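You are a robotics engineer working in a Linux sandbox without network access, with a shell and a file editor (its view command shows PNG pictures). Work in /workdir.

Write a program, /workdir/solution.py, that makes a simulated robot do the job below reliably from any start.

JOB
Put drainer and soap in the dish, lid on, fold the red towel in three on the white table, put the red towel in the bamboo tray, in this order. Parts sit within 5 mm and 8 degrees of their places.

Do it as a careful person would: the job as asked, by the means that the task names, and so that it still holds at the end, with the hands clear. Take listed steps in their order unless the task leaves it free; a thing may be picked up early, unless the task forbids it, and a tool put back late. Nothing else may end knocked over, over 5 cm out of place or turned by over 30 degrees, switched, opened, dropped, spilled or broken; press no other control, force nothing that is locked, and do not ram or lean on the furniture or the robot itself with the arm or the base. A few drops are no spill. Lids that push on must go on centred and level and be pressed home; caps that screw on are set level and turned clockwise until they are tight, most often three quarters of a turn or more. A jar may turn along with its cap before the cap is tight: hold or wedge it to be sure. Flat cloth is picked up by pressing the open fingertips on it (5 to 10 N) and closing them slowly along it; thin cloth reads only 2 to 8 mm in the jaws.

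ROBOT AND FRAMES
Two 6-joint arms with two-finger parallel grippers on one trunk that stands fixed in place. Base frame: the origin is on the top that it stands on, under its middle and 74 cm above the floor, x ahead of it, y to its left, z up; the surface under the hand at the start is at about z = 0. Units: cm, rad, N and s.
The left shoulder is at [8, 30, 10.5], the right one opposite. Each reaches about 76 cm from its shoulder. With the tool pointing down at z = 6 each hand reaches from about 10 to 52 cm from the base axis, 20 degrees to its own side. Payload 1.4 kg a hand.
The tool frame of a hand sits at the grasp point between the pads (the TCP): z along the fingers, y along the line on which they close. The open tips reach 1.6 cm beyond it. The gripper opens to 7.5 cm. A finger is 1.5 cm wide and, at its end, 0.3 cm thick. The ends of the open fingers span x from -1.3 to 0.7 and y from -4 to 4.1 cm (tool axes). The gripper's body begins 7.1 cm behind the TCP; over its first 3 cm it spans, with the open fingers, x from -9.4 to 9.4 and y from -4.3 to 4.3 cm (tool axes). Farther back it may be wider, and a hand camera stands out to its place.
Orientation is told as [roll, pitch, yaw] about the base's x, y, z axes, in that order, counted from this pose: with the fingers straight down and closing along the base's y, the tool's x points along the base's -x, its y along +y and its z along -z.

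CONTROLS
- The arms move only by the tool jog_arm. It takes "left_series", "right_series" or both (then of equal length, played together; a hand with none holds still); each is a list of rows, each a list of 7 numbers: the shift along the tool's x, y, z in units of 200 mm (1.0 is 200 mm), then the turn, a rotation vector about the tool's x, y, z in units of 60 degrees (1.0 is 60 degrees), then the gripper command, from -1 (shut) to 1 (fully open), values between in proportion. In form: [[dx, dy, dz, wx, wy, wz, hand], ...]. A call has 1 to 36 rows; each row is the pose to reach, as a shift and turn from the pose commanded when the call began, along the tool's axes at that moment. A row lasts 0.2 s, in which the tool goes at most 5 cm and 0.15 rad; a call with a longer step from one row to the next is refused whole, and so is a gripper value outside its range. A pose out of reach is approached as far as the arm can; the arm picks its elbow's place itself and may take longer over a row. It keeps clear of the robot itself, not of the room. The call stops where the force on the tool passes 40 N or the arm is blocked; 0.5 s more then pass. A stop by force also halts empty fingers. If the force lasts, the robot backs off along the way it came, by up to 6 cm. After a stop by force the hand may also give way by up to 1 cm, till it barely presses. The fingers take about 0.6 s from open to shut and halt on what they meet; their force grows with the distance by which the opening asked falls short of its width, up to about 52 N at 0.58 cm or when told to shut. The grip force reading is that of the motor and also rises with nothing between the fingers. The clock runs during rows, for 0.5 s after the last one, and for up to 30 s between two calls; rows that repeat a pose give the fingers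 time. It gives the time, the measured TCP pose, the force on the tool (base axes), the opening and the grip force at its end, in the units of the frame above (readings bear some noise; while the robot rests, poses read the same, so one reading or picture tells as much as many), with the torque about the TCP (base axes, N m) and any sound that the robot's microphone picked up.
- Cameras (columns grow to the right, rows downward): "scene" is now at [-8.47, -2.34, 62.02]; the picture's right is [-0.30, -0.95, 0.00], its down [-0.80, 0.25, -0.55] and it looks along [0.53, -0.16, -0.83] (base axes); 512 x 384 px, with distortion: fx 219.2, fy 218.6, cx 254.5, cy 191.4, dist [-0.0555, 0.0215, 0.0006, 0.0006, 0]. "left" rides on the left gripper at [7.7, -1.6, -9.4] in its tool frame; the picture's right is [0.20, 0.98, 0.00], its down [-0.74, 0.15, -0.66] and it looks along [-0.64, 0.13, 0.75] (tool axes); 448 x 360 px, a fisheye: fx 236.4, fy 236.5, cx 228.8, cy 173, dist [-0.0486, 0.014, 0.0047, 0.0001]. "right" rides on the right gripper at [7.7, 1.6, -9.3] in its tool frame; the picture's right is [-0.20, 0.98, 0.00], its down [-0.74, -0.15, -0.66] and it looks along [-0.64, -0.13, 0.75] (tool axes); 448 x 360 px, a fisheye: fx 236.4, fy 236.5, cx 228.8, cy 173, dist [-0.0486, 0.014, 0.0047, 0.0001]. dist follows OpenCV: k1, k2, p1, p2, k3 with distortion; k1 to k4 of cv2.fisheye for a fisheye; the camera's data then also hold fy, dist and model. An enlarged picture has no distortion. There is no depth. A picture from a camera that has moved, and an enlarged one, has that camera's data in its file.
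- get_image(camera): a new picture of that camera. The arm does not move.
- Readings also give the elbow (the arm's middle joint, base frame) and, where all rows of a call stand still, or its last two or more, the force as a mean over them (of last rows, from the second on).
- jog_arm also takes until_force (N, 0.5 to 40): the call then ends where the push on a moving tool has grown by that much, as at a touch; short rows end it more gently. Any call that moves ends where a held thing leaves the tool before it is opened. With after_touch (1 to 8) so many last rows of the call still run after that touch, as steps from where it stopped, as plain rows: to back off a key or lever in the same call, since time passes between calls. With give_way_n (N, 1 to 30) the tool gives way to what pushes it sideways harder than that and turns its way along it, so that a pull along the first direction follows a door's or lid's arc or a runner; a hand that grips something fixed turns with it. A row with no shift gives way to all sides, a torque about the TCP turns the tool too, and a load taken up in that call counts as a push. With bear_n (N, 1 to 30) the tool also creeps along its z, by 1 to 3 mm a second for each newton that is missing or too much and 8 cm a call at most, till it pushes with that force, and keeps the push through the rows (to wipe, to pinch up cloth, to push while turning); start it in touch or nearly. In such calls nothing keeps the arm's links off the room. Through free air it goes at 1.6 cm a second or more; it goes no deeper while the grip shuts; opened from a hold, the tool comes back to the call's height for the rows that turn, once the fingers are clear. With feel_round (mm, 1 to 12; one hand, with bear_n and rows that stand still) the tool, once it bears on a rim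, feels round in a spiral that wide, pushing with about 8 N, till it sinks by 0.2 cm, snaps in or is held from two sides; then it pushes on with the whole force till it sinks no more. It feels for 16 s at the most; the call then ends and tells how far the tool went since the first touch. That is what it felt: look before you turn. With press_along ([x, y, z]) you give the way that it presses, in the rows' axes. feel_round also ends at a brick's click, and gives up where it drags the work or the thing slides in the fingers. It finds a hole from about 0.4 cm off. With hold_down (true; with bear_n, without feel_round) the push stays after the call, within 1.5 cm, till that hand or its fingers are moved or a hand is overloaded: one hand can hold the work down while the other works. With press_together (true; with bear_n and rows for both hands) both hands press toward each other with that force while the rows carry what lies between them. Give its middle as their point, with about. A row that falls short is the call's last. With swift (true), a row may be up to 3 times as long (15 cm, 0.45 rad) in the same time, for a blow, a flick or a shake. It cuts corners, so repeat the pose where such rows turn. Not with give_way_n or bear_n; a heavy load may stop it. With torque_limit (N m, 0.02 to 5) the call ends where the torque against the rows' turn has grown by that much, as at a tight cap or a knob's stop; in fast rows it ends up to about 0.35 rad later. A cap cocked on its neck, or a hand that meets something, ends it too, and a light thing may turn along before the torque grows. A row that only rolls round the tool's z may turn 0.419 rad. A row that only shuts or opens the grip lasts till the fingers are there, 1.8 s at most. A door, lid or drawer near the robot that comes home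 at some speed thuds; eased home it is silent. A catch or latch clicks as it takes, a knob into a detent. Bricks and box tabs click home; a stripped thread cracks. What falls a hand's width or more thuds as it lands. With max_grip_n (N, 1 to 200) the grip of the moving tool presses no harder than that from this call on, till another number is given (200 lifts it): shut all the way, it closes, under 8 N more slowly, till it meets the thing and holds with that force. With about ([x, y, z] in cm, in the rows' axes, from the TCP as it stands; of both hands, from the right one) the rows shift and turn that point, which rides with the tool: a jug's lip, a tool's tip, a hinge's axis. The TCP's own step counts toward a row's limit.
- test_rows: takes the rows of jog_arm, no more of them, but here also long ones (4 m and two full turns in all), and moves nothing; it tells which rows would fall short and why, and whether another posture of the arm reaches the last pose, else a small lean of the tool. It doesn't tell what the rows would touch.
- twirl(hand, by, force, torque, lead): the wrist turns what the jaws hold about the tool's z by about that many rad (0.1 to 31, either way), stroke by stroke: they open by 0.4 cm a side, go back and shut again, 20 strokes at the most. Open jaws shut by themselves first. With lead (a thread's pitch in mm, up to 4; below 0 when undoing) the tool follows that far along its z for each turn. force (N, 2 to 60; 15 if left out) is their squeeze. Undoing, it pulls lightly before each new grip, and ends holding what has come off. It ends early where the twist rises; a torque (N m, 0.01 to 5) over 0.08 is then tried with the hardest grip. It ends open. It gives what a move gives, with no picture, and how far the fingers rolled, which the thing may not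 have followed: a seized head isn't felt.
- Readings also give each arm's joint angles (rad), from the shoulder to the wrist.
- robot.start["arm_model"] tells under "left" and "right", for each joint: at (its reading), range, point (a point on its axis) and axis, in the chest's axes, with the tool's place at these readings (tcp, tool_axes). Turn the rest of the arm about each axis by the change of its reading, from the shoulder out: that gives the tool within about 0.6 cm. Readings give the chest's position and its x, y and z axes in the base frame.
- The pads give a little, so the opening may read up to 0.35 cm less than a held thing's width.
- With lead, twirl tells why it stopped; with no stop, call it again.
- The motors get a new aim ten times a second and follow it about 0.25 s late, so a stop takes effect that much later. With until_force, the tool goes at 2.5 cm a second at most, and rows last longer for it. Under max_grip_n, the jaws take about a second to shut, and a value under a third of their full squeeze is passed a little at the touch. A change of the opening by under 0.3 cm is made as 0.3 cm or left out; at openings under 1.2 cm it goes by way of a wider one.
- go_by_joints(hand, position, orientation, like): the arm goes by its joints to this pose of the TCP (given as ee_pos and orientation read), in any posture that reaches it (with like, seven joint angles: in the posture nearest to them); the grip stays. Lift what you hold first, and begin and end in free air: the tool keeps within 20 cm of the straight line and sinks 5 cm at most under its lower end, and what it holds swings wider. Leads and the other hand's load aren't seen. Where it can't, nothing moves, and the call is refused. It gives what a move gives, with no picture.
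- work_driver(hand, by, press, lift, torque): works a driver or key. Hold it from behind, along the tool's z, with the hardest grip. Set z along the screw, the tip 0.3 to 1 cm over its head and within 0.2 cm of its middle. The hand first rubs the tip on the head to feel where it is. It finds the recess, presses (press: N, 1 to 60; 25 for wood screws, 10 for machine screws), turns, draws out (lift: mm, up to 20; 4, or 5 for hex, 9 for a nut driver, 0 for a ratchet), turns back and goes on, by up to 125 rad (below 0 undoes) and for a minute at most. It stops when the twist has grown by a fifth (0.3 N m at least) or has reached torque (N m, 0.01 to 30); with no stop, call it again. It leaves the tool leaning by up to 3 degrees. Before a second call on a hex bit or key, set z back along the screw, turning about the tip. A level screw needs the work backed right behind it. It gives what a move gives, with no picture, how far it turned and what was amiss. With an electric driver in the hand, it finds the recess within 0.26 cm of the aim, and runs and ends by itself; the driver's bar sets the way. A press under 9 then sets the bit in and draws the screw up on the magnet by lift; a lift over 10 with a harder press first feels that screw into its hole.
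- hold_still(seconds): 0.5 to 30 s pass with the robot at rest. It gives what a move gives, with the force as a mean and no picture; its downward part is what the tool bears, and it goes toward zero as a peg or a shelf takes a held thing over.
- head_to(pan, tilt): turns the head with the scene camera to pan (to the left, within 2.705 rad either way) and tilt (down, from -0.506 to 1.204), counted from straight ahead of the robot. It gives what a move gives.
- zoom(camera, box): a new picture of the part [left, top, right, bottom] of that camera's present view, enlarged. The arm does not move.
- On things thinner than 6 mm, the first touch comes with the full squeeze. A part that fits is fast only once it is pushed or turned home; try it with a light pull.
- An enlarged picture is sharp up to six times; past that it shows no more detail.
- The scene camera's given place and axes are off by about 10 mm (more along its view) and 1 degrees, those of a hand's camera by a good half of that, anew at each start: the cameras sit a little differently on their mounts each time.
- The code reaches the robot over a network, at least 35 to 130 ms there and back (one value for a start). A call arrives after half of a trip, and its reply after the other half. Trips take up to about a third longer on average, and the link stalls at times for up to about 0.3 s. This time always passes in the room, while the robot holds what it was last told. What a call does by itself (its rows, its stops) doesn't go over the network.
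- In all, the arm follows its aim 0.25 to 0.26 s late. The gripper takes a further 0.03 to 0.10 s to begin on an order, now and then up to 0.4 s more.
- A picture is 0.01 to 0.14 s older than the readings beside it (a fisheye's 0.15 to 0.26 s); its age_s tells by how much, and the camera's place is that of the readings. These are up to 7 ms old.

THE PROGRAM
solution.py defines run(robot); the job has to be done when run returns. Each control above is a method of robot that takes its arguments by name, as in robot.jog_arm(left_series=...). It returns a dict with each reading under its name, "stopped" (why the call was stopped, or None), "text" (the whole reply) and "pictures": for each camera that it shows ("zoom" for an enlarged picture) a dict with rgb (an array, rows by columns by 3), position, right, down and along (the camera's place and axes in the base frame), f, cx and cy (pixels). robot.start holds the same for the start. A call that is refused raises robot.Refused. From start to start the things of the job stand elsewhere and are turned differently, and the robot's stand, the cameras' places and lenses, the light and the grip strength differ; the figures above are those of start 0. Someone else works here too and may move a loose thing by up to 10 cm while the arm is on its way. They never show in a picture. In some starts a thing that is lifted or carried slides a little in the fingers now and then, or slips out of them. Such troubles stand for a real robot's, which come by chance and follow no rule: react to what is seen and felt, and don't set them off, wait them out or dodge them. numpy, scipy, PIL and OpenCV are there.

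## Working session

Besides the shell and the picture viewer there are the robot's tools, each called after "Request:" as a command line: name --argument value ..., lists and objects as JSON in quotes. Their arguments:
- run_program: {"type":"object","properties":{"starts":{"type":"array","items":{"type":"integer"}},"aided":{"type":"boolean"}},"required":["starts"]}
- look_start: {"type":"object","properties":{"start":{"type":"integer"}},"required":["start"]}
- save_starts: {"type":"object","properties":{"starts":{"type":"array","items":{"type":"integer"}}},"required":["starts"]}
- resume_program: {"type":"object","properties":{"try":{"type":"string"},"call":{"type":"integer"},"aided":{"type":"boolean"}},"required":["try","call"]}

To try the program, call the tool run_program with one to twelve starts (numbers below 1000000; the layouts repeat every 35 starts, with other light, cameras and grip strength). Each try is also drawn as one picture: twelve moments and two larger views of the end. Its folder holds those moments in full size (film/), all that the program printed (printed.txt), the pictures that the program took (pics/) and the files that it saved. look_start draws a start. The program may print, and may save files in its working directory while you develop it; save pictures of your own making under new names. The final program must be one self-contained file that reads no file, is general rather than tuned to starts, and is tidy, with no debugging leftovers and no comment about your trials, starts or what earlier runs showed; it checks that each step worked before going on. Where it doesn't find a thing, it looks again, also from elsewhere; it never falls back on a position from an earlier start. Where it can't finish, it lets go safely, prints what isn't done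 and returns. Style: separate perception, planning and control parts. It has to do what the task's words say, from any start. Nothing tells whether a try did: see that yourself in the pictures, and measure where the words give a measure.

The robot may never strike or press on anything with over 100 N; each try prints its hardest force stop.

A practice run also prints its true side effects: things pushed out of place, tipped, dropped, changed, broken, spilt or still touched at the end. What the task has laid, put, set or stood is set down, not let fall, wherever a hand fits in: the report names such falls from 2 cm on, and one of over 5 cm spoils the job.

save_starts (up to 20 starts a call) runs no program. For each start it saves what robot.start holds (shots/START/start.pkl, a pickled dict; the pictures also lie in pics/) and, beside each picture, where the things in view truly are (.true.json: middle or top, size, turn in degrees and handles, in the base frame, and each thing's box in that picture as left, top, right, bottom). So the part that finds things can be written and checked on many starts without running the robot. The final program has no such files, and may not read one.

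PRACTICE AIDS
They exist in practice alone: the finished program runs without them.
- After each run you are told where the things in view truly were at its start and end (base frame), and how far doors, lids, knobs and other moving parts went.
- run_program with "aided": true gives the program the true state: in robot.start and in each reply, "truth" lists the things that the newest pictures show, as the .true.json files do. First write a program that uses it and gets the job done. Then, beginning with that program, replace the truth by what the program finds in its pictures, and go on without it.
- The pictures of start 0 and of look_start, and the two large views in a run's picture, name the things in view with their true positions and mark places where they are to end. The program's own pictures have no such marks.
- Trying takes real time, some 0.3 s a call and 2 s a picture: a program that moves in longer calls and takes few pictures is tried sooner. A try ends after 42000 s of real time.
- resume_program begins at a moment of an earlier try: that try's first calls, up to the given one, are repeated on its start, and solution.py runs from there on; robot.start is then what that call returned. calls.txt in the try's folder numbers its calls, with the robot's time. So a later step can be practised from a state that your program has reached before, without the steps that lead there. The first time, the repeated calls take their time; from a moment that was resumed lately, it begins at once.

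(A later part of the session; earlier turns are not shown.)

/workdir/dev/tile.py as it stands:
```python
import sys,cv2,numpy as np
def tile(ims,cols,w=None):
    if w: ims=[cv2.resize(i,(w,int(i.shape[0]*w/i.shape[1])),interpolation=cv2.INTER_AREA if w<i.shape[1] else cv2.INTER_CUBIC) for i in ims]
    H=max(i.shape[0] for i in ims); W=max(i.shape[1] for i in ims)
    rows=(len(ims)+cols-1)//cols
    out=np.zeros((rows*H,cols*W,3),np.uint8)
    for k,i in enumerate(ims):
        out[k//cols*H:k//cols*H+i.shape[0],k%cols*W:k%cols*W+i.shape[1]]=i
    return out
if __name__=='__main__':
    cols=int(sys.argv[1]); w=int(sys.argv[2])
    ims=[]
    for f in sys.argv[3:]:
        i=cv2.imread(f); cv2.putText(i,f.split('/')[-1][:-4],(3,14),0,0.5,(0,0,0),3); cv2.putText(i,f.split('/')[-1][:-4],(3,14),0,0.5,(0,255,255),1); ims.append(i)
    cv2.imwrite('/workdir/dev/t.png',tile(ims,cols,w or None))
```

Request:
run_program --starts '[1019,1047,1041,1035,1023,1018,1027,1028,1042,1030,1017,1046]' --aided true

```text
start 1019: the program ran to its end; ended at 293 s after 222 calls; force stops 0; side effects: none; picture: runs/050_start1019/film.png
truly, at the start (base frame, cm): teal soap dish middle [34.1, -27.7, 0.7], turned 71.0 degrees; slatted soap drainer middle [32.9, -40.6, 0.7], turned -3.0 degrees; purple soap bar middle [48.1, -9.6, 1.0], turned 65.0 degrees; teal china lid middle [17.7, -12.4, 3.2], turned -131.0 degrees; red towel middle [34.2, 5.8, 2.0], its own corners [[47.5, 10.2, 0.8], [32.1, 12.5, 0.3], [25.8, 12.1, 3.2], [38.1, -6.6, 0.3]], 27% lying open; white table top [26.8, 7.5, 0.0], turned 76.0 degrees; bamboo tray inside top [36.1, 45.9, 0.6], turned 88.0 degrees; bamboo tray middle [36.1, 45.9, 1.4], turned 88.0 degrees
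truly, at the end (base frame, cm): teal soap dish middle [34.1, -27.7, 0.7], turned 71.0 degrees; teal china lid middle [34.3, -27.7, 3.7], turned -109.0 degrees; red towel middle [36.4, 44.2, 1.7], its own corners [[51.4, 48.3, 1.9], [22.4, 50.2, 2.5], [23.6, 36.2, 0.9], [49.5, 36.1, 0.9]], 35% lying open; white table top [26.8, 7.5, 0.0], turned 76.0 degrees; bamboo tray inside top [36.1, 45.5, 0.6], turned 87.0 degrees; bamboo tray middle [36.1, 45.5, 1.4], turned 87.0 degrees

start 1047: the program ran to its end; ended at 276 s after 224 calls; force stops 0; side effects: none; picture: runs/050_start1047/film.png
truly, at the start (base frame, cm): teal soap dish middle [35.9, -27.7, 0.7], turned 5.0 degrees; slatted soap drainer middle [54.3, -23.5, 0.7], turned -164.0 degrees; purple soap bar middle [35.5, -14.2, 1.0], turned 21.0 degrees; teal china lid middle [21.1, -15.3, 3.2], turned 82.0 degrees; red towel middle [36.9, 5.1, 2.0], its own corners [[48.7, 13.6, 0.8], [32.7, 10.6, 0.3], [26.0, 6.1, 3.2], [45.4, -5.1, 0.3]], 28% lying open; white table top [28.6, 7.4, 0.0], turned 85.0 degrees; bamboo tray inside top [37.4, 39.3, 0.6], turned 86.0 degrees; bamboo tray middle [37.4, 39.3, 1.4], turned 86.0 degrees
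truly, at the end (base frame, cm): teal soap dish middle [35.9, -27.7, 0.7], turned 5.0 degrees; teal china lid middle [35.7, -27.9, 3.7], turned 5.0 degrees; red towel middle [38.6, 39.0, 1.7], its own corners [[54.4, 44.3, 2.4], [25.3, 48.1, 1.7], [24.5, 31.2, 0.9], [51.6, 30.5, 0.9]], 34% lying open; white table top [28.6, 7.4, 0.0], turned 85.0 degrees; bamboo tray inside top [38.3, 39.3, 0.6], turned 84.0 degrees; bamboo tray middle [38.3, 39.3, 1.4], turned 84.0 degrees

start 1041: the program ran to its end; ended at 392 s after 295 calls; force stops 0; side effects: none; picture: runs/050_start1041/film.png
truly, at the start (base frame, cm): teal soap dish middle [26.8, 7.2, 0.7], turned 145.0 degrees; slatted soap drainer middle [42.6, -14.2, 0.7], turned -50.0 degrees; purple soap bar middle [32.8, -5.0, 1.0], turned -18.0 degrees; teal china lid middle [21.4, -15.1, 3.2], turned 0.0 degrees; red towel middle [49.5, 18.4, 2.1], its own corners [[63.7, 17.4, 0.6], [49.8, 25.3, 0.3], [42.3, 27.7, 3.6], [48.5, 5.8, 0.3]], 25% lying open; white table top [41.7, 24.4, 0.0], turned 47.0 degrees; bamboo tray inside top [70.5, 52.0, 0.6], turned 40.0 degrees; bamboo tray middle [70.5, 52.0, 1.4], turned 40.0 degrees
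truly, at the end (base frame, cm): teal soap dish middle [27.1, 7.6, 0.7], turned 144.0 degrees; teal china lid middle [27.3, 7.5, 3.7], turned -36.0 degrees; red towel middle [33.7, 33.7, 1.4], its own corners [[33.8, 17.3, 0.9], [20.0, 42.2, 1.4], [34.4, 50.7, 1.0], [47.8, 24.3, 1.5]], 36% lying open; white table top [41.7, 24.4, 0.0], turned 47.0 degrees; bamboo tray inside top [34.2, 34.0, 0.6], turned 28.0 degrees; bamboo tray middle [34.2, 34.0, 1.4], turned 28.0 degrees

start 1035: the program ran to its end; ended at 264 s after 207 calls; force stops 0; side effects: none; picture: runs/050_start1035/film.png
truly, at the start (base frame, cm): teal soap dish middle [32.2, -30.3, 0.7], turned 65.0 degrees; slatted soap drainer middle [31.1, -15.0, 0.7], turned 143.0 degrees; purple soap bar middle [48.9, -24.0, 1.0], turned -141.0 degrees; teal china lid middle [14.5, -16.6, 3.2], turned 128.0 degrees; red towel middle [40.0, 8.0, 2.0], its own corners [[49.0, 19.9, 1.8], [35.3, 14.0, 0.3], [21.0, 0.7, 0.3], [49.7, -1.9, 0.5]], 33% lying open; white table top [25.4, 9.1, 0.0], turned 78.0 degrees; bamboo tray inside top [45.1, 45.5, 0.6], turned 69.0 degrees; bamboo tray middle [45.1, 45.5, 1.4], turned 69.0 degrees
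truly, at the end (base frame, cm): teal soap dish middle [32.7, -30.6, 0.7], turned 65.0 degrees; teal china lid middle [32.8, -30.6, 3.7], turned 65.0 degrees; red towel middle [45.0, 44.7, 1.5], its own corners [[61.7, 47.4, 1.8], [33.5, 56.5, 0.9], [29.1, 40.5, 0.9], [56.9, 33.9, 0.9]], 35% lying open; white table top [25.4, 9.1, 0.0], turned 78.0 degrees; bamboo tray inside top [45.2, 46.2, 0.6], turned 71.0 degrees

start 1023: the program ran to its end; ended at 295 s after 252 calls; force stops 0; side effects: none; picture: runs/050_start1023/film.png
truly, at the start (base frame, cm): teal soap dish middle [40.0, -35.6, 0.7], turned -63.0 degrees; slatted soap drainer middle [49.4, -17.3, 0.7], turned -95.0 degrees; purple soap bar middle [54.0, 3.2, 1.0], turned 107.0 degrees; teal china lid middle [19.5, -17.6, 3.2], turned 128.0 degrees; red towel middle [39.3, -0.1, 1.9], its own corners [[50.4, 9.5, 0.9], [34.7, 5.7, 0.3], [20.3, -6.9, 0.3], [48.5, -10.8, 0.3]], 33% lying open; white table top [29.0, 10.5, 0.0], turned 88.0 degrees; bamboo tray inside top [37.2, 37.8, 0.6], turned 90.0 degrees; bamboo tray middle [37.2, 37.8, 1.4], turned 90.0 degrees
truly, at the end (base frame, cm): teal soap dish middle [40.5, -35.3, 0.7], turned -63.0 degrees; teal china lid middle [40.7, -35.3, 3.7], turned 117.0 degrees; red towel middle [38.3, 37.7, 1.6], its own corners [[53.7, 43.8, 2.6], [24.3, 45.4, 1.4], [24.9, 28.2, 0.9], [52.9, 31.8, 0.9]], 34% lying open; white table top [29.0, 10.5, 0.0], turned 88.0 degrees; bamboo tray inside top [37.7, 37.9, 0.6], turned 88.0 degrees; bamboo tray middle [37.7, 37.9, 1.4], turned 88.0 degrees

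start 1018: the program ran to its end; ended at 336 s after 290 calls; force stops 0; side effects: none; picture: runs/050_start1018/film.png
truly, at the start (base frame, cm): teal soap dish middle [30.4, -19.6, 0.7], turned 174.0 degrees; slatted soap drainer middle [43.7, -16.0, 0.7], turned 56.0 degrees; purple soap bar middle [50.6, -0.8, 1.0], turned -154.0 degrees; teal china lid middle [48.5, -35.7, 3.2], turned 175.0 degrees; red towel middle [35.9, 7.8, 2.0], its own corners [[48.0, 16.0, 0.9], [32.0, 13.4, 0.3], [16.5, 4.5, 2.7], [43.4, -2.6, 0.3]], 29% lying open; white table top [24.8, 5.7, 0.0], turned 89.0 degrees; bamboo tray inside top [37.3, 33.7, 0.6], turned 97.0 degrees; bamboo tray middle [37.3, 33.7, 1.4], turned 97.0 degrees
truly, at the end (base frame, cm): teal soap dish middle [30.8, -19.2, 0.7], turned 174.0 degrees; teal china lid middle [31.0, -19.3, 3.7], turned 174.0 degrees; red towel middle [36.2, 31.8, 1.5], its own corners [[49.9, 39.9, 2.0], [21.1, 36.0, 2.8], [24.5, 22.4, 0.9], [51.4, 28.0, 0.9]], 36% lying open; white table top [24.8, 5.7, 0.0], turned 89.0 degrees; bamboo tray inside top [36.1, 34.0, 0.6], turned 94.0 degrees; bamboo tray middle [36.1, 34.0, 1.4], turned 94.0 degrees

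start 1027: the program ran to its end; ended at 340 s after 257 calls; force stops 0; side effects: none; picture: runs/050_start1027/film.png
truly, at the start (base frame, cm): teal soap dish middle [31.3, -19.4, 0.7], turned 164.0 degrees; slatted soap drainer middle [41.5, -44.3, 0.7], turned -56.0 degrees; purple soap bar middle [49.3, -25.2, 1.0], turned 137.0 degrees; teal china lid middle [27.2, -34.6, 3.2], turned 0.0 degrees; red towel middle [31.6, 5.6, 2.0], its own corners [[43.5, 12.9, 0.3], [28.8, 12.0, 0.4], [11.4, 3.5, 0.8], [36.9, -6.1, 0.3]], 30% lying open; white table top [25.0, 4.0, 0.0], turned 78.0 degrees; bamboo tray inside top [41.5, 42.9, 0.6], turned 66.0 degrees; bamboo tray middle [41.5, 42.9, 1.4], turned 66.0 degrees
truly, at the end (base frame, cm): teal soap dish middle [31.3, -19.4, 0.7], turned 164.0 degrees; teal china lid middle [31.5, -19.5, 3.7], turned -15.0 degrees; red towel middle [42.5, 42.3, 1.5], its own corners [[57.1, 39.6, 2.1], [31.3, 52.4, 2.2], [26.8, 41.3, 0.9], [52.9, 30.3, 0.9]], 37% lying open; white table top [25.0, 4.0, 0.0], turned 78.0 degrees; bamboo tray inside top [42.2, 43.4, 0.6], turned 65.0 degrees

start 1028: the program ran to its end; ended at 317 s after 257 calls; force stops 0; side effects: none; picture: runs/050_start1028/film.png
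truly, at the start (base frame, cm): teal soap dish middle [40.8, -10.2, 0.7], turned 46.0 degrees; slatted soap drainer middle [23.8, -20.0, 0.7], turned -139.0 degrees; purple soap bar middle [31.1, -2.5, 1.0], turned 8.0 degrees; teal china lid middle [24.4, 5.7, 3.2], turned -136.0 degrees; red towel middle [41.0, 24.7, 2.0], its own corners [[53.4, 22.7, 1.7], [41.3, 29.7, 0.3], [22.2, 31.5, 0.3], [39.2, 12.3, 0.5]], 31% lying open; white table top [33.5, 28.7, 0.0], turned 54.0 degrees; bamboo tray inside top [53.1, 50.0, 0.6], turned 34.0 degrees; bamboo tray middle [53.1, 50.0, 1.4], turned 34.0 degrees
truly, at the end (base frame, cm): teal soap dish middle [40.9, -10.2, 0.7], turned 46.0 degrees; teal china lid middle [41.2, -10.2, 3.7], turned -134.0 degrees; red towel middle [50.9, 49.4, 1.7], its own corners [[64.3, 41.5, 2.4], [47.4, 65.4, 2.4], [38.2, 58.0, 0.9], [53.0, 35.0, 0.9]], 35% lying open; white table top [33.5, 28.7, 0.0], turned 54.0 degrees; bamboo tray inside top [52.1, 49.9, 0.6], turned 33.0 degrees

start 1042: the program ran to its end; ended at 308 s after 241 calls; force stops 0; side effects: none; picture: runs/050_start1042/film.png
truly, at the start (base frame, cm): teal soap dish middle [37.1, -43.3, 0.7], turned 68.0 degrees; slatted soap drainer middle [53.7, -29.5, 0.7], turned -57.0 degrees; purple soap bar middle [50.9, -17.5, 1.0], turned 160.0 degrees; teal china lid middle [25.6, -24.8, 3.2], turned -76.0 degrees; red towel middle [37.8, 2.7, 2.0], its own corners [[46.5, 9.6, 3.8], [36.9, 10.8, 0.3], [18.3, 3.7, 0.3], [38.0, -9.8, 0.3]], 29% lying open; white table top [27.3, 1.2, 0.0], turned 83.0 degrees; bamboo tray inside top [41.6, 25.1, 0.6], turned 67.0 degrees; bamboo tray middle [41.6, 25.1, 1.4], turned 67.0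 degrees
truly, at the end (base frame, cm): teal soap dish middle [37.7, -43.4, 0.7], turned 68.0 degrees; teal china lid middle [37.8, -43.6, 3.7], turned -112.0 degrees; red towel middle [42.8, 24.0, 1.8], its own corners [[58.4, 23.4, 2.2], [31.1, 33.8, 2.5], [28.1, 25.2, 0.9], [54.6, 16.8, 0.9]], 34% lying open; white table top [27.3, 1.2, 0.0], turned 83.0 degrees; bamboo tray inside top [41.9, 25.2, 0.6], turned 66.0 degrees; bamboo tray middle [41.9, 25.2, 1.4], turned 66.0 degrees

start 1030: the program ran to its end; ended at 338 s after 262 calls; force stops 0; side effects: none; picture: runs/050_start1030/film.png
truly, at the start (base frame, cm): teal soap dish middle [33.1, -3.9, 0.7], turned 49.0 degrees; slatted soap drainer middle [33.8, -18.1, 0.7], turned -114.0 degrees; purple soap bar middle [19.1, 7.4, 1.0], turned 137.0 degrees; teal china lid middle [17.1, -12.9, 3.2], turned -118.0 degrees; red towel middle [41.1, 22.0, 2.0], its own corners [[55.2, 18.4, 0.8], [43.4, 28.8, 0.3], [26.9, 34.8, 4.1], [38.3, 9.1, 0.3]], 29% lying open; white table top [36.2, 25.1, 0.0], turned 46.0 degrees; bamboo tray middle [62.5, 46.9, 1.4], turned 65.0 degrees
truly, at the end (base frame, cm): teal soap dish middle [33.4, -4.2, 0.7], turned 47.0 degrees; teal china lid middle [33.5, -4.3, 3.7], turned -133.0 degrees; red towel middle [61.5, 46.5, 1.8], its own corners [[78.0, 41.8, 0.9], [53.4, 57.0, 1.8], [47.1, 43.0, 1.3], [61.7, 42.7, 0.9]], 34% lying open; white table top [36.2, 25.1, 0.0], turned 46.0 degrees; bamboo tray inside top [62.1, 46.5, 0.6], turned 62.0 degrees

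start 1017: the program ran to its end; ended at 379 s after 293 calls; force stops 0; side effects: none; picture: runs/050_start1017/film.png
truly, at the start (base frame, cm): teal soap dish middle [20.4, -21.2, 0.7], turned -87.0 degrees; slatted soap drainer middle [21.9, 5.6, 0.7], turned 129.0 degrees; purple soap bar middle [42.7, -1.4, 1.0], turned -75.0 degrees; teal china lid middle [10.0, -7.6, 3.2], turned -128.0 degrees; red towel middle [35.0, 20.1, 2.0], its own corners [[46.5, 28.5, 2.3], [32.3, 26.8, 0.3], [16.9, 23.0, 4.4], [39.8, 7.5, 0.3]], 29% lying open; white table top [27.0, 24.4, 0.0], turned 56.0 degrees; bamboo tray inside top [55.7, 54.8, 0.6], turned 52.0 degrees; bamboo tray middle [55.7, 54.8, 1.4], turned 52.0 degrees
truly, at the end (base frame, cm): teal soap dish middle [20.4, -21.2, 0.7], turned -88.0 degrees; teal china lid middle [20.2, -21.3, 3.7], turned -88.0 degrees; red towel middle [55.8, 53.2, 1.5], its own corners [[72.2, 49.4, 1.6], [49.8, 68.6, 0.9], [39.3, 56.3, 0.9], [62.0, 37.8, 0.9]], 35% lying open; white table top [27.0, 24.4, 0.0], turned 56.0 degrees; bamboo tray inside top [56.4, 54.2, 0.6], turned 52.0 degrees

start 1046: the program ran to its end; ended at 283 s after 219 calls; force stops 0; side effects: none; picture: runs/050_start1046/film.png
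truly, at the start (base frame, cm): teal soap dish middle [16.5, -13.5, 0.7], turned -15.0 degrees; slatted soap drainer middle [36.0, 2.1, 0.7], turned 9.0 degrees; purple soap bar middle [29.8, 14.1, 1.0], turned 44.0 degrees; teal china lid middle [8.8, 12.9, 3.2], turned -20.0 degrees; red towel middle [50.6, 12.9, 2.0], its own corners [[61.6, 3.2, 1.1], [55.4, 18.3, 0.3], [41.9, 31.0, 0.9], [42.4, 2.5, 0.3]], 30% lying open; white table top [45.2, 27.8, 0.0], turned 34.0 degrees; bamboo tray inside top [70.4, 37.1, 0.6], turned 54.0 degrees; bamboo tray middle [70.4, 37.1, 1.4], turned 54.0 degrees
truly, at the end (base frame, cm): teal soap dish middle [16.5, -13.4, 0.7], turned -15.0 degrees; teal china lid middle [16.6, -13.2, 3.7], turned -15.0 degrees; red towel middle [71.5, 34.2, 1.5], its own corners [[86.3, 28.9, 2.1], [63.1, 47.1, 2.1], [56.1, 37.2, 0.9], [78.6, 19.9, 0.9]], 36% lying open; white table top [45.2, 27.8, 0.0], turned 34.0 degrees; bamboo tray inside top [70.9, 35.8, 0.6], turned 52.0 degrees
```

```bash
cd /workdir/runs && for n in 1019 1047 1041 1035 1023 1018 1027 1028 1042 1030 1017 1046; do echo == $n; awk '/ T before/{f=1} f' 050_start$n/out.txt | grep -E "SPOIL|under \[|missed|lifted|failed|coax|END|!" | grep -v " T under" | cut -d' ' -f1,3- | sed -e 's/-1.0/-/g; s/1\.0,/+,/g' | cut -c1-130; done; tail -22 050_start1041/out.txt | cut -c1-170
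```

```text
== 1019
170 coax left 0.95 [-4.00,3.30,1.50]
172 SPOIL right
177 lifted {left:1.05,right:0.43}
181 coax right 0.97 [-2.50,-0.90,2.20]
185 lifted {right:0.97}
188 under [0.0,0.6899999976158142,0.9399999976158142,0.0,-0.9200000166893005,-0.9399999976158142,-0.9399999976158142,-0.9399999976
188 under [-0.6899999976158142,0.8700000047683716,0.9399999976158142,0.7300000190734863,-0.8199999928474426,-0.9399999976158142,-0
188 missed [] {left:[32.74,8.09,5.81],right:[39.28,-12.92,5.63]}
222 END []
== 1047
183 coax right 3.69 [-10.50,-0.80,7.10]
184 coax right 1.63 [-6.40,-2.50,-0.80]
188 lifted {left:0.78,right:1.09}
191 under [0.0,0.5400000214576721,0.9399999976158142,0.800000011920929,0.0,-0.9399999976158142,-0.9399999976158142,-0.939999997615
191 under [0.0,-0.14000000059604645,0.9200000166893005,0.9399999976158142,-0.6700000166893005,-0.8700000047683716,-0.9399999976158
191 missed [] {left:[32.65,5.42,5.61],right:[38.26,-16.93,5.54]}
224 END []
== 1041
192 coax left 2.97 [-7.10,4.80,4.60]
193 coax left 1.46 [-8.00,4.50,0.00]
194 coax right 0.86 [-4.40,-1.40,1.90]
198 lifted {left:0.99,right:0.86}
201 under [0.9399999976158142,0.9399999976158142,0.9399999976158142,-0.8899999856948853,-0.9399999976158142,-0.9399999976158142,-0
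201 under [0.8899999856948853,0.8700000047683716,0.9399999976158142,0.0,-0.75,-0.9399999976158142,-0.9399999976158142,-0.939999997
201 missed [] {left:[44.17,3.18,5.15],right:[33.08,-17.15,5.8]}
218 ! jog_arm  [left hand out of reach, approached as far as the arm can: row 2 (row 2: the arm would meet the robot's body; short
219 ! jog_arm  [left hand out of reach, approached as far as the arm can: row 1 (row 1: the arm would meet the robot's body; short
230 ! jog_arm  [left hand out of reach, approached as far as the arm can: row 2 (row 2: the arm would meet the robot's body; short
231 ! jog_arm  [left hand out of reach, approached as far as the arm can: row 1 (row 1: the arm would meet the robot's body; short
242 ! jog_arm  [left hand out of reach, approached as far as the arm can: row 2 (row 2: the arm would meet the robot's body; short
243 ! jog_arm  [left hand out of reach, approached as far as the arm can: row 1 (row 1: the arm would meet the robot's body; short
244 ! jog_arm  [left hand out of reach, approached as far as the arm can: row 1 (row 1: the arm would meet the robot's body; short
255 ! jog_arm  [left hand out of reach, approached as far as the arm can: row 2 (row 2: the arm would meet the robot's body; short
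256 ! jog_arm  [left hand out of reach, approached as far as the arm can: row 1 (row 1: the arm would meet the robot's body; short
267 ! jog_arm  [left hand out of reach, approached as far as the arm can: row 2 (row 2: the arm would meet the robot's body; short
268 ! jog_arm  [left hand out of reach, approached as far as the arm can: row 1 (row 1: the arm would meet the robot's body; short
269 ! jog_arm  [left hand out of reach, approached as far as the arm can: row 1 (row 1: the arm would meet the robot's body; short
280 ! jog_arm  [left hand out of reach, approached as far as the arm can: row 2 (row 2: the arm would meet the robot's body; short
281 ! jog_arm  [left hand out of reach, approached as far as the arm can: row 1 (row 1: the arm would meet the robot's body; short
295 END [putting the tray back: the tray does not stand where it stood]
== 1035
166 coax left 1.55 [-8.40,3.30,3.50]
170 lifted {left:1.06,right:1.02}
173 under [0.0,0.0,0.8999999761581421,0.9399999976158142,0.9399999976158142,-0.9300000071525574,-0.9399999976158142,-0.93999999761
173 under [0.0,0.8799999952316284,0.9300000071525574,0.6399999856948853,-0.9399999976158142,-0.9399999976158142,-0.939999997615814
173 missed [] {left:[34.46,6.63,5.89],right:[33.85,-15.31,5.9]}
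207 END []
== 1023
203 coax right 1.36 [-9.30,-2.40,1.50]
207 lifted {left:0.82,right:0.85}
210 under [0.8799999952316284,0.8799999952316284,0.8999999761581421,0.6499999761581421,0.0,-0.8600000143051147,-0.9399999976158142
210 under [0.8399999737739563,0.9300000071525574,0.9399999976158142,0.9399999976158142,0.9399999976158142,0.9399999976158142,-0.75
210 missed [] {left:[35.98,3.94,5.6],right:[41.18,-16.89,5.68]}
252 END []
== 1018
230 coax right 0.98 [-7.10,-2.50,-0.40]
232 SPOIL left
237 lifted {left:0.94,right:1.09}
240 under [0.9399999976158142,0.9399999976158142,0.9399999976158142,0.9399999976158142,0.9399999976158142,0.9399999976158142,0.829
240 under [0.0,0.8299999833106995,0.8899999856948853,0.0,-0.4399999976158142,-0.9399999976158142,-0.9399999976158142,-0.9399999976
240 missed [left] {left:[43.14,16.11,5.65],right:[40.02,-6.96,5.26]}
247 coax left 4.17 [-10.30,1.40,7.00]
248 coax left 3.53 [-6.60,4.30,7.60]
249 coax left 0.73 [-5.80,0.90,-0.60]
253 lifted {left:0.95}
256 under [0.9399999976158142,0.9399999976158142,0.9399999976158142,-0.8899999856948853,-0.9399999976158142,-0.9399999976158142,-0
256 under [0.0,0.8199999928474426,0.8399999737739563,0.0,-0.7699999809265137,-0.9399999976158142,-0.9399999976158142,-0.9399999976
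256 missed [] {left:[42.43,16.21,5.8],right:[40.02,-6.85,5.32]}
290 END []
== 1027
205 coax left 2.44 [-5.50,1.20,1.70]
207 SPOIL right
212 lifted {left:1.01,right:0.43}
216 coax right 1.08 [-8.10,-4.50,3.50]
220 lifted {right:0.94}
223 under [0.9399999976158142,0.9399999976158142,0.9399999976158142,0.8199999928474426,-0.8999999761581421,-0.9399999976158142,-0.
223 under [0.0,0.8600000143051147,0.9200000166893005,-0.8799999952316284,-0.9200000166893005,-0.9399999976158142,-0.93999999761581
223 missed [] {left:[38.04,12.79,5.68],right:[37.88,-10.44,5.55]}
257 END []
== 1028
215 SPOIL left
220 lifted {left:0.80,right:1.04}
223 under [0.8399999737739563,0.9399999976158142,0.8299999833106995,0.9399999976158142,0.9399999976158142,0.7200000286102295,-0.30
223 under [0.8600000143051147,0.8600000143051147,0.7200000286102295,-0.5,0.8299999833106995,0.8299999833106995,0.0,-0.790000021457
223 missed [] {left:[33.39,9.2,5.71],right:[19.48,-9.07,5.98]}
257 END []
== 1042
197 coax right 2.86 [-8.30,-0.30,6.50]
198 coax right 1.24 [-6.20,-1.20,-0.10]
200 SPOIL left
205 lifted {left:0.93,right:1.05}
208 under [0.0,0.5,0.9399999976158142,0.6100000143051147,-0.8199999928474426,-0.9399999976158142,-0.9399999976158142,-0.9399999976
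208 under [0.0,0.8899999856948853,0.27000001072883606,0.0,-0.28999999165534973,-0.9399999976158142,-0.9399999976158142,-0.93999999
208 missed [] {left:[38.33,4.64,5.54],right:[33.94,-17.81,5.58]}
241 END []
== 1030
199 SPOIL left
204 lifted {left:0.78,right:0.48}
211 lifted {right:0.66}
214 under [0.9399999976158142,0.9399999976158142,0.9399999976158142,0.9399999976158142,0.9399999976158142,0.9399999976158142,0.939
214 under [0.6700000166893005,0.5600000023841858,0.5,0.75,0.9399999976158142,0.9399999976158142,0.9399999976158142,0.2000000029802
214 missed [left,right] {left:[32.33,36.82,6.17],right:[25.66,14.87,5.61]}
225 lifted {left:1.09,right:0.83}
262 END []
== 1017
250 coax left 4.52 [-11.00,4.40,15.20]
251 coax left 4.50 [-9.90,4.80,13.30]
252 coax left 4.47 [-11.00,5.10,13.60]
253 coax left 4.03 [-11.40,3.50,9.30]
257 lifted {left:0.99,right:0.91}
260 under [0.9399999976158142,0.9300000071525574,0.9399999976158142,-0.8700000047683716,-0.9399999976158142,-0.9399999976158142,-0
260 under [-0.8799999952316284,-0.9300000071525574,-0.9399999976158142,0.8700000047683716,0.0,-0.8999999761581421,-0.9399999976158
260 missed [] {left:[33.3,14.62,5.64],right:[30.59,-7.53,5.86]}
293 END []
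== 1046
170 SPOIL left
175 lifted {left:0.49,right:0.97}
179 coax left 1.88 [-7.80,0.50,3.90]
183 lifted {left:0.97}
186 under [0.9399999976158142,0.9399999976158142,0.9399999976158142,0.9399999976158142,0.9399999976158142,0.05999999865889549,-0.9
186 under [0.1899999976158142,0.7900000214576721,0.8799999952316284,0.8999999761581421,0.8600000143051147,0.0,0.0,-0.8899999856948
186 missed [] {left:[32.46,36.32,5.94],right:[26.39,14.33,5.58]}
219 END []
263 364s/1146 slide left [18.05,4.95,2.84] 0.70 [34.34,34.12,3.64] [70.66,52.12,3.84]
265 367s/1150 rim at -0.30
267 370s/1152 ! jog_arm  [left hand out of reach, approached as far as the arm can: row 2 (row 2: the arm would meet the robot's body; short by 0.4 cm and 0.0 rad)]
268 370s/1153 ! jog_arm  [left hand out of reach, approached as far as the arm can: row 1 (row 1: the arm would meet the robot's body; short by 1.3 cm and 0.017 rad)]
269 371s/1154 ! jog_arm  [left hand out of reach, approached as far as the arm can: row 1 (row 1: the arm would meet the robot's body; short by 2.3 cm and 0.017 rad)]
270 372s/1155 rim 0.00 [18.03,5.05,4.71]
276 378s/1162 found tray 1.09 [34.34,34.13,0.0]
276 378s/1162 tray off [36.32,17.99] 11.43
276 378s/1162 slide left [18.05,4.95,2.84] 0.70 [34.34,34.13,3.64] [70.66,52.12,3.84]
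278 381s/1166 rim at -0.30
280 383s/1168 ! jog_arm  [left hand out of reach, approached as far as the arm can: row 2 (row 2: the arm would meet the robot's body; short by 0.9 cm and 0.0 rad)]
281 384s/1169 ! jog_arm  [left hand out of reach, approached as far as the arm can: row 1 (row 1: the arm would meet the robot's body; short by 1.8 cm and 0.0 rad)]
282 385s/1170 rim 0.00 [17.79,4.98,4.38]
288 391s/1177 found tray 1.09 [34.34,34.13,-0.0]
288 391s/1177 tray off [36.32,17.99] 11.44
288 391s/1177 tray off [36.32,17.99] 11.44
290 391s/1178 found tray 1.09 [34.34,34.13,-0.0]
291 391s/1179 found lid 0.99 [27.67,7.56,0.0]
293 391s/1180 towel [[34.41,34.57],2.05,30.95,17.43] 506.31 1 True
293 391s/1180 T look [[33.8,17.3,0.9],[20.0,42.2,1.4],[34.4,50.7,1.0],[47.8,24.3,1.5]] 0.36 3.40
295 391s/1182 found lid 1.10 [27.3,7.49,0.5]
295 391s/1182 END [putting the tray back: the tray does not stand where it stood]
```

```bash
cd /workdir/dev && python3 - <<'E'
import glob,cv2,numpy as np
fs=sorted(glob.glob('/workdir/runs/050_*/*_under.jpg')); ims=[]
for f in fs:
    im=cv2.resize(cv2.imread(f),(340,255)); cv2.putText(im,f.split('start')[1][:8],(3,14),0,0.5,(0,255,255),1); ims.append(im)
while len(ims)%5: ims.append(ims[0]*0)
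cv2.imwrite('t.png',np.vstack([np.hstack(ims[k:k+5]) for k in range(0,len(ims),5)]))
E
```

```text
(no output)
```

View /workdir/dev/t.png

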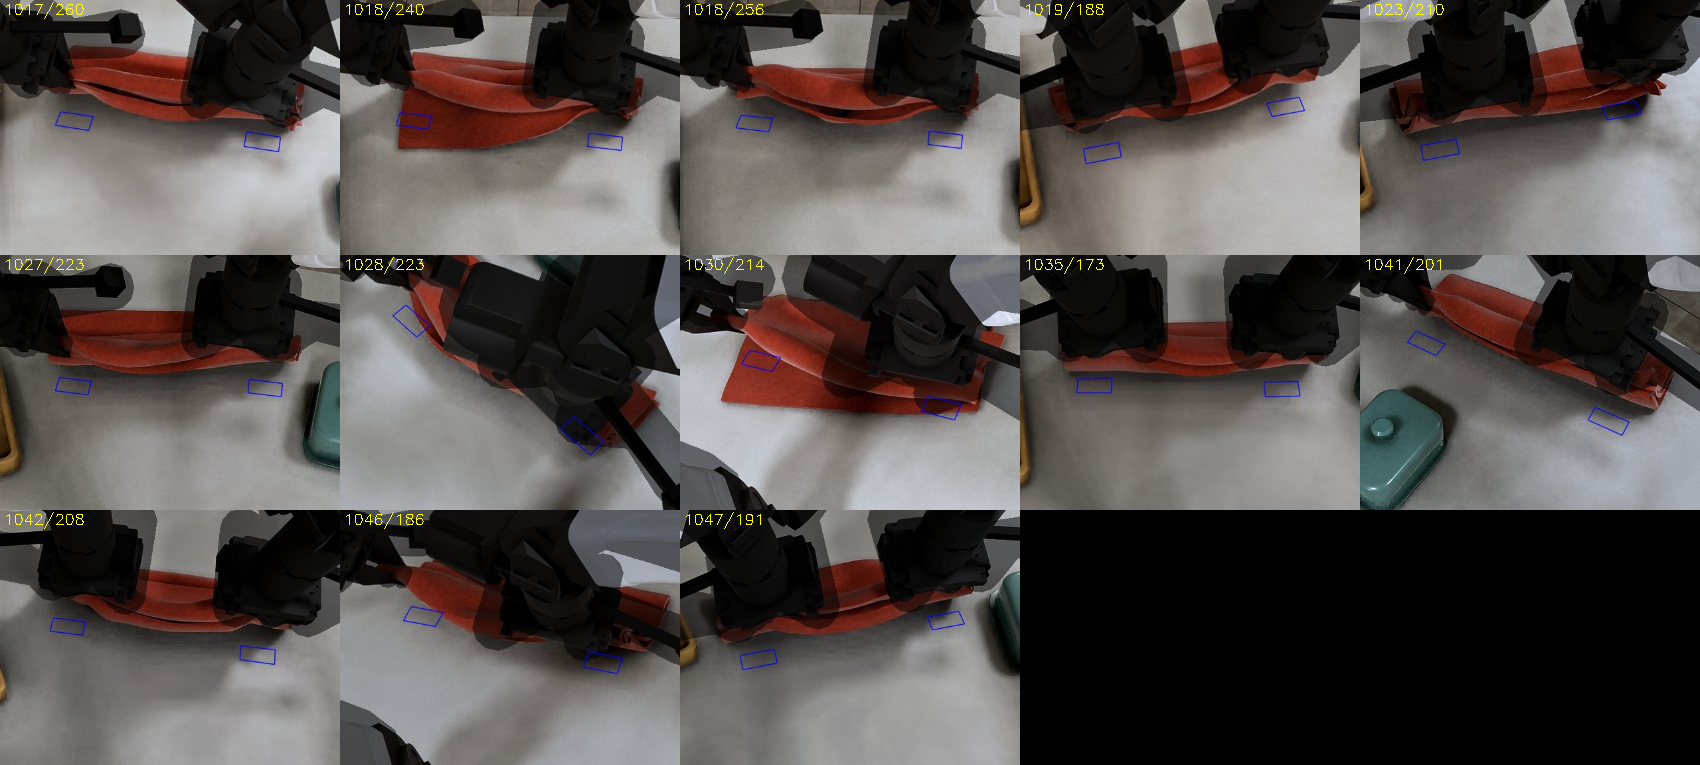

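```bash
cd /workdir/dev && cat src/50_plan.py | sed -n 1,110p; grep -n "^def arm_spheres" -B14 -A32 src/20_geom.py; grep -E " slide | stow " ../runs/050_start1041/out.txt | cut -c1-150; awk '/ stow /{f=1} f' ../runs/050_start1030/out.txt | grep -E " T |pinch|aimed|pressed|lifted" | cut -c1-170 | head -30
```

```text
# ======================================================================================================================
# Planning
# ======================================================================================================================

class Obstacles:
    """What stands on the table, as upright blocks: x, y, yaw, half length, half width, corner radius and height."""

    def __init__(self, scene, without=()):
        rows = [(*xy, 0, 6, 6, 6, 12) for xy in scene.clutter]
        rows += [(x, y, 0, 1.3, 1.3, 1.3, z) for x, y, z in scene.cloth]
        rows += [row for shape, pose in scene.poses.items() if shape not in without for row in self.body(shape, pose)]
        self.blocks = np.array([*rows, self.wall(scene)], float)

    def body(self, shape, pose):
        x, y, z = pose[0]
        return [(x, y, yaw_of(pose), *shape.half, 0.2 * shape.half.min(), z + shape.points[:, 2].max()),
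                (x, y, 0, 1, 1, 1, z + shape.height)]

    @staticmethod
    def wall(scene):
        """The block of the wall at the tray's end of the table."""
        middle, along = scene.table[0][:2], scene.table[1][:2, 0]
        along = along * np.sign(along @ (scene.poses[TRAY][0][:2] - middle) if TRAY in scene.poses else along[1])
        return (*(middle + along * (TABLE_HALF[0] + 50)), heading(along), 51, 150, 1, 200)

    def gap(self, centres, radii):
        """The least gap between the blocks and a set of spheres, or each of an array of such sets."""
        x, y, yaw, half_length, half_width, radius, height = self.blocks.T
        dx, dy = centres[..., :1] - x, centres[..., 1:2] - y
        along = np.abs(dx * np.cos(yaw) + dy * np.sin(yaw)) - half_length + radius
        across = np.abs(dy * np.cos(yaw) - dx * np.sin(yaw)) - half_width + radius
        side = np.hypot(np.maximum(along, 0), np.maximum(across, 0)) + np.minimum(np.maximum(along, across), 0) - radius
        top = centres[..., 2:] - height
        apart = np.hypot(np.maximum(side, 0), np.maximum(top, 0)) + np.minimum(np.maximum(side, top), 0)
        return (apart.min(-1) - radii).min(-1)

    def arm_gap(self, hand, joints, opening):
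        """The least gap between an arm and the blocks, the robot itself or, but for the fingers, the table."""
        centres, radii = arm_spheres(hand, joints, opening)
        table = (centres[..., 7:-6, 2] - radii[7:-6]).min(-1)
        return np.minimum(np.minimum(self.gap(centres[..., 7:, :], radii[7:]), table), own_gap((centres, radii)))

    def clearance(self, hand, poses, opening, room=0.08):
        """The arm's least gap for each of an array of tool poses; negative for those that are out of reach."""
        joints = inverse(hand, *poses)
        in_reach, gaps = joint_room(joints) > room, np.full(joints.shape[:-1], -1.0)
        gaps[in_reach] = self.arm_gap(hand, joints[in_reach], opening)
        return gaps


class OpenTrayObstacles(Obstacles):
    """The same for fingers that may reach into the tray, of which only the rim counts."""

    def body(self, shape, pose):
        if shape is not TRAY:
            return super().body(shape, pose)
        return [(*placed(at_height(side * RIM_HALF * axis, 0.0), pose)[:2], yaw_of(pose), *TRAY.half - RIM_HALF * axis,
                 0.1, TRAY.height) for axis in np.eye(2) for side in (-1, 1)]


def other_hand(hand):
    return HANDS[1 - HANDS.index(hand)]


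RAISED = np.array([PARKED[1:5], [0.0, 1.45, 1.2, np.pi / 2], [0.45, 1.1, 0.95, np.pi / 2]])


def joint_path(hand, start, goal, opening, obstacles, other):
    """The shortest roomy one of a few ways through free air, else the roomiest, as a row of joint angles; or None."""
    def vias(joints):
        above = [reaching(hand, raised(forward(hand, joints), by), 0.6) for by in (5, 12)]
        return [via for via in above if via is not None] + [np.array([joints[0], *high, joints[5]]) for high in RAISED]

    ways = [[start, *first, *second, goal] for first in [[], *zip(vias(start))] for second in [[], *zip(vias(goal))]]
    best = (-2.0, None)
    for way in sorted(ways, key=lambda way: np.linalg.norm(np.diff(way, axis=0), axis=1).sum()):
        path = np.vstack([start, resample(way, (np.abs(np.diff(way, axis=0)).max(1) / 0.04).astype(int) + 1)])
        spheres = arm_spheres(hand, path, opening)
        tips = spheres[0][:, -2:]
        gaps = np.min([obstacles.arm_gap(hand, path, opening), sphere_gap(spheres, other) - 2, tips[..., 2].min(1)], 0)
        gone = np.append(0, np.cumsum(np.linalg.norm(np.diff(tips[:, 0], axis=0), axis=1)))
        wanted = np.minimum(np.minimum(gaps[0] + 0.15 * gone, gaps[-1] + 0.15 * (gone[-1] - gone)) - 0.4, 2.5)
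        best = max(best, ((gaps - wanted).min(), path), key=lambda option: option[0])
        if best[0] >= 0:
            break
    return best[1]


def rows_needed(hand, path):
    """For each point of a path of joint angles, how many rows it takes to get there."""
    tcps, rots = forward(hand, path)
    turns = np.linalg.norm(rotation_vector(np.swapaxes(rots[:-1], 1, 2) @ rots[1:]), axis=1)
    shifts = np.linalg.norm(np.diff(tcps, axis=0), axis=1)
    return np.append(0, np.cumsum(np.maximum(np.maximum(turns / Arms.ROW_TURN, shifts / Arms.ROW_SHIFT), 1e-6))) * 1.06


def spread_over(hand, path, count):
    """So many points of a path of joint angles, equally far apart in rows."""
    rows = rows_needed(hand, path)
    return np.stack([np.interp(np.linspace(0, rows[-1], count + 1)[1:], rows, column) for column in path.T], 1)


def resample(corners, counts):
    """Points along a polyline, so many to each leg; the first corner is left out."""
    corners = np.array(corners, float)
    return np.concatenate([np.linspace(a, b, n + 1)[1:] for a, b, n in zip(corners, corners[1:], counts)])
236-def within_reach(hand, pose):
237-    """The pose with the tool leaning outward as far as it has to or, if that is no help, with a joint at its end."""
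238-    joints = reaching(hand, pose, 0.6)
239-    joints = within_limits(inverse(hand, *pose[:2]), 0.02) if joints is None else joints
240-    return pose if np.isnan(joints).any() else forward(hand, joints)
241-
242-
243-def pressing(hand, pose, force):
244-    """The command with which the soft joints press the fingertips, at rest at this pose, down with this force."""
245-    joints = inverse(hand, *pose[:2])
246-    levers = (tip_of(forward(hand, joints + 1e-4 * np.eye(6))) - tip_of(forward(hand, joints)))[:, 2] / 1e-4
247-    return (*forward(hand, within_limits(joints - force * levers / STIFFNESS, 0.01)), *pose[2:])
248-
249-
250:def arm_spheres(hand, joints, opening=0.0):
251-    """Centres and radii of spheres that cover the arm; the last eight are the fingers, the very last two their tips."""
252-    origins, axes = link_frames(hand, np.nan_to_num(joints))
253-    half = opening / 2
254-    fingers = np.array([[x, side * (half + y), z, radius] for x, y, z, radius in
255-                        ((-2.6, 1.0, -5.5, 1.7), (-1.5, 0.7, -3.0, 1.3), (-0.7, 0.4, -0.8, 1.0), (-0.3, 0.1, 0.9, 0.7))
256-                        for side in (-1, 1)])
257-    places = np.vstack([ARM_SPHERES[:, 1:4] * [1, SIDE[hand], 1], fingers[:, :3]])
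258-    links = np.append(LINK, [4] * len(fingers))
259-    centres = origins[..., links, :] + np.einsum("...kab,kb->...ka", axes[..., links, :, :], places)
260-    return centres, np.append(RADII, fingers[:, 3])
261-
262-
263-def sphere_gap(first, second):
264-    apart = np.linalg.norm(first[0][..., :, None, :] - second[0][..., None, :, :], axis=-1)
265-    return (apart - first[1][:, None] - second[1]).min((-1, -2))
266-
267-
268-def body_gap(points):
269-    """How far points near the table are from the arms' base plates and the camera pole."""
270-    plates = np.abs(np.abs(points[..., :2]) - (6, 30)) - (4.5, 10.5)
271-    return np.minimum(np.linalg.norm(np.maximum(plates, 0), axis=-1), distance(points, (0, 0)) - 5.5)
272-
273-
274-def own_gap(spheres):
275-    """The least gap between an arm's hand and its own base, and between the arm and the camera pole."""
276-    centres, radii = spheres
277-    hand = np.append(OWN_HAND, np.arange(len(RADII), len(radii)))
278-    to_base = sphere_gap((centres[..., hand, :], radii[hand]), (centres[..., OWN_BODY, :], radii[OWN_BODY]))
279-    pole = np.where(centres[..., 2] - radii < FOOT_HEIGHT, FOOT_RADIUS, POLE_RADIUS)
280-    return np.minimum(to_base, (np.hypot(centres[..., 0], centres[..., 1]) - radii - pole).min(-1))
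166 240s/827 stow -11.50 5.89 [34.66,34.12,3.63] [0.36,0.32]
166 240s/827 slide left [18.05,4.95,2.84] 0.70 [70.66,52.12,3.84] [34.66,34.12,3.63]
185 266s/883 stow -11.50 2.26 [34.34,34.14,3.64] [0.36,0.32]
214 311s/1084 slide left [18.05,4.95,2.84] 0.70 [34.34,34.13,3.64] [70.66,52.12,3.84]
226 324s/1100 slide left [18.05,4.95,2.84] 0.70 [34.35,34.13,3.64] [70.66,52.12,3.84]
238 337s/1116 slide left [18.05,4.95,2.84] 0.70 [34.34,34.13,3.64] [70.66,52.12,3.84]
251 351s/1130 slide left [18.05,4.95,2.84] 0.70 [34.34,34.13,3.64] [70.66,52.12,3.84]
263 364s/1146 slide left [18.05,4.95,2.84] 0.70 [34.34,34.12,3.64] [70.66,52.12,3.84]
276 378s/1162 slide left [18.05,4.95,2.84] 0.70 [34.34,34.13,3.64] [70.66,52.12,3.84]
178 227s/702 T look [[30.4,8.5,1.1],[40.6,35.3,1.2],[27.2,41.9,0.3],[19.1,13.3,0.3]] 0.36 3.20
178 227s/704 pinch left [27.56,38.44] 0.32 0.17
179 233s/710 pinch right [20.98,16.41] 0.50 0.62
182 238s/720 aimed left [1.1,-0.33] 0.76
183 238s/721 aimed right [-2.49,2.31] 0.29
191 248s/748 T look [[30.9,8.5,1.0],[40.5,35.3,1.2],[27.1,41.8,0.3],[19.6,12.9,0.3]] 0.36 3.10
191 248s/750 pinch left [27.49,38.36] 0.30 0.09
192 253s/755 pinch right [21.23,16.23] 0.58 0.84
195 258s/767 aimed left [1.2,-0.34] 0.80
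196 258s/768 aimed right [-2.27,2.46] 0.27
196 258s/768 T before [[30.8,8.4,1.0],[40.5,35.3,1.2],[27.1,41.8,0.3],[19.5,12.9,0.1]] 0.36 3.10
202 267s/826 pressed {left:[[3.53,-0.92,1.86],[-0.40,-1.00,2.70]],right:[[3.78,-0.82,3.41],[-1.20,-1.60,9.10]]}
204 270s/843 lifted {left:0.78,right:0.48}
206 271s/852 aimed right [-1.88,2.35] 0.28
206 271s/852 T before [[30.5,8.5,1.0],[40.6,35.7,0.9],[26.4,41.1,0.3],[19.5,13.5,0.2]] 0.35 7.20
209 276s/889 pressed {right:[[3.98,-1.3,3.47],[-2.80,-6.00,5.40]]}
211 279s/909 lifted {right:0.66}
214 280s/916 T under [[33.3,8.6,1.2],[40.1,36.7,1.1],[25.6,40.5,0.3],[23.9,11.3,0.3]] 0.34 9.50
219 284s/942 aimed left [-0.34,0.1] 0.77
220 284s/943 aimed right [-1.53,2.51] 0.36
220 284s/943 T before [[30.0,8.4,1.1],[40.9,35.9,0.9],[26.1,40.7,0.3],[19.7,13.1,0.2]] 0.36 3.10
223 290s/978 pressed {left:[[3.22,-0.82,1.06],[-4.20,-3.10,5.90]],right:[[3.83,-1.28,3.54],[-1.70,-1.40,5.90]]}
225 294s/1005 lifted {left:1.09,right:0.83}
235 311s/1077 T look [[51.9,2.3,0.9],[64.9,28.2,1.8],[50.5,33.0,1.3],[51.5,18.6,0.9]] 0.34 3.80
260 337s/1136 T look [[78.0,41.8,0.9],[53.4,57.0,1.8],[47.1,43.0,1.3],[61.7,42.7,0.9]] 0.34 3.80
```

```bash
cd /workdir/runs && grep -l "robot's body" 0[3-5]*/out.txt | wc -l; grep -c "robot's body" 0[3-5]*/out.txt | grep -v ":0"; grep -ho "(row [0-9]*: [^;]*" 0[3-5]*/out.txt | sed 's/(row [0-9]*: //' | sort | uniq -c; sed -n 12,40p ../dev/lib.py | cut -c1-160
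```

```text
8
032_start81/out.txt:3
033_start97/out.txt:2
035_start548/out.txt:3
039_start560/out.txt:5
041_start573/out.txt:1
042_start433/out.txt:2
049_start1001/out.txt:8
050_start1041/out.txt:15
     19 joint 4 at its end (1 is at the shoulder)
     19 joint 6 at its end (1 is at the shoulder)
      8 the arm can't take that pose from this posture
      8 the arm would meet the other arm
     39 the arm would meet the robot's body
    for p in np.reshape(P,(-1,2)):
        if np.all(np.abs(p)<5000): cv2.circle(im,tuple((p*16).astype(int).tolist()),int(r*16),c,-1,cv2.LINE_AA,4)
def poly(im,P,c=(0,255,255),closed=True): cv2.polylines(im,[(np.clip(P,-3000,3000)*16).astype(np.int32)],closed,c,1,cv2.LINE_AA,4)
def label(im,t): cv2.putText(im,str(t),(3,14),0,0.5,(0,0,0),3); cv2.putText(im,str(t),(3,14),0,0.5,(0,255,255),1); return im
def show(ims,cols,w=None): cv2.imwrite('/workdir/dev/t.png',tile(ims,cols,w))
def runlog(d):
    st,log=pickle.load(open(f'/workdir/runs/{d}/log.pkl','rb'))
    for e in log:
        for p in e[-1].get('pictures',{}).values():
            if p['rgb'].ndim<3: p['rgb']=cv2.imdecode(p['rgb'],1)
    return st,log
def u8(v): return np.ascontiguousarray((np.clip(v.rgb,0,1)*255).astype(np.uint8)[...,::-1])
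def find(T,key): return next((t for t in T if key in t['name'] and 'inside' not in t['name']),None)
def keep_fit(*a): pass
def truth_error(s): return None
```

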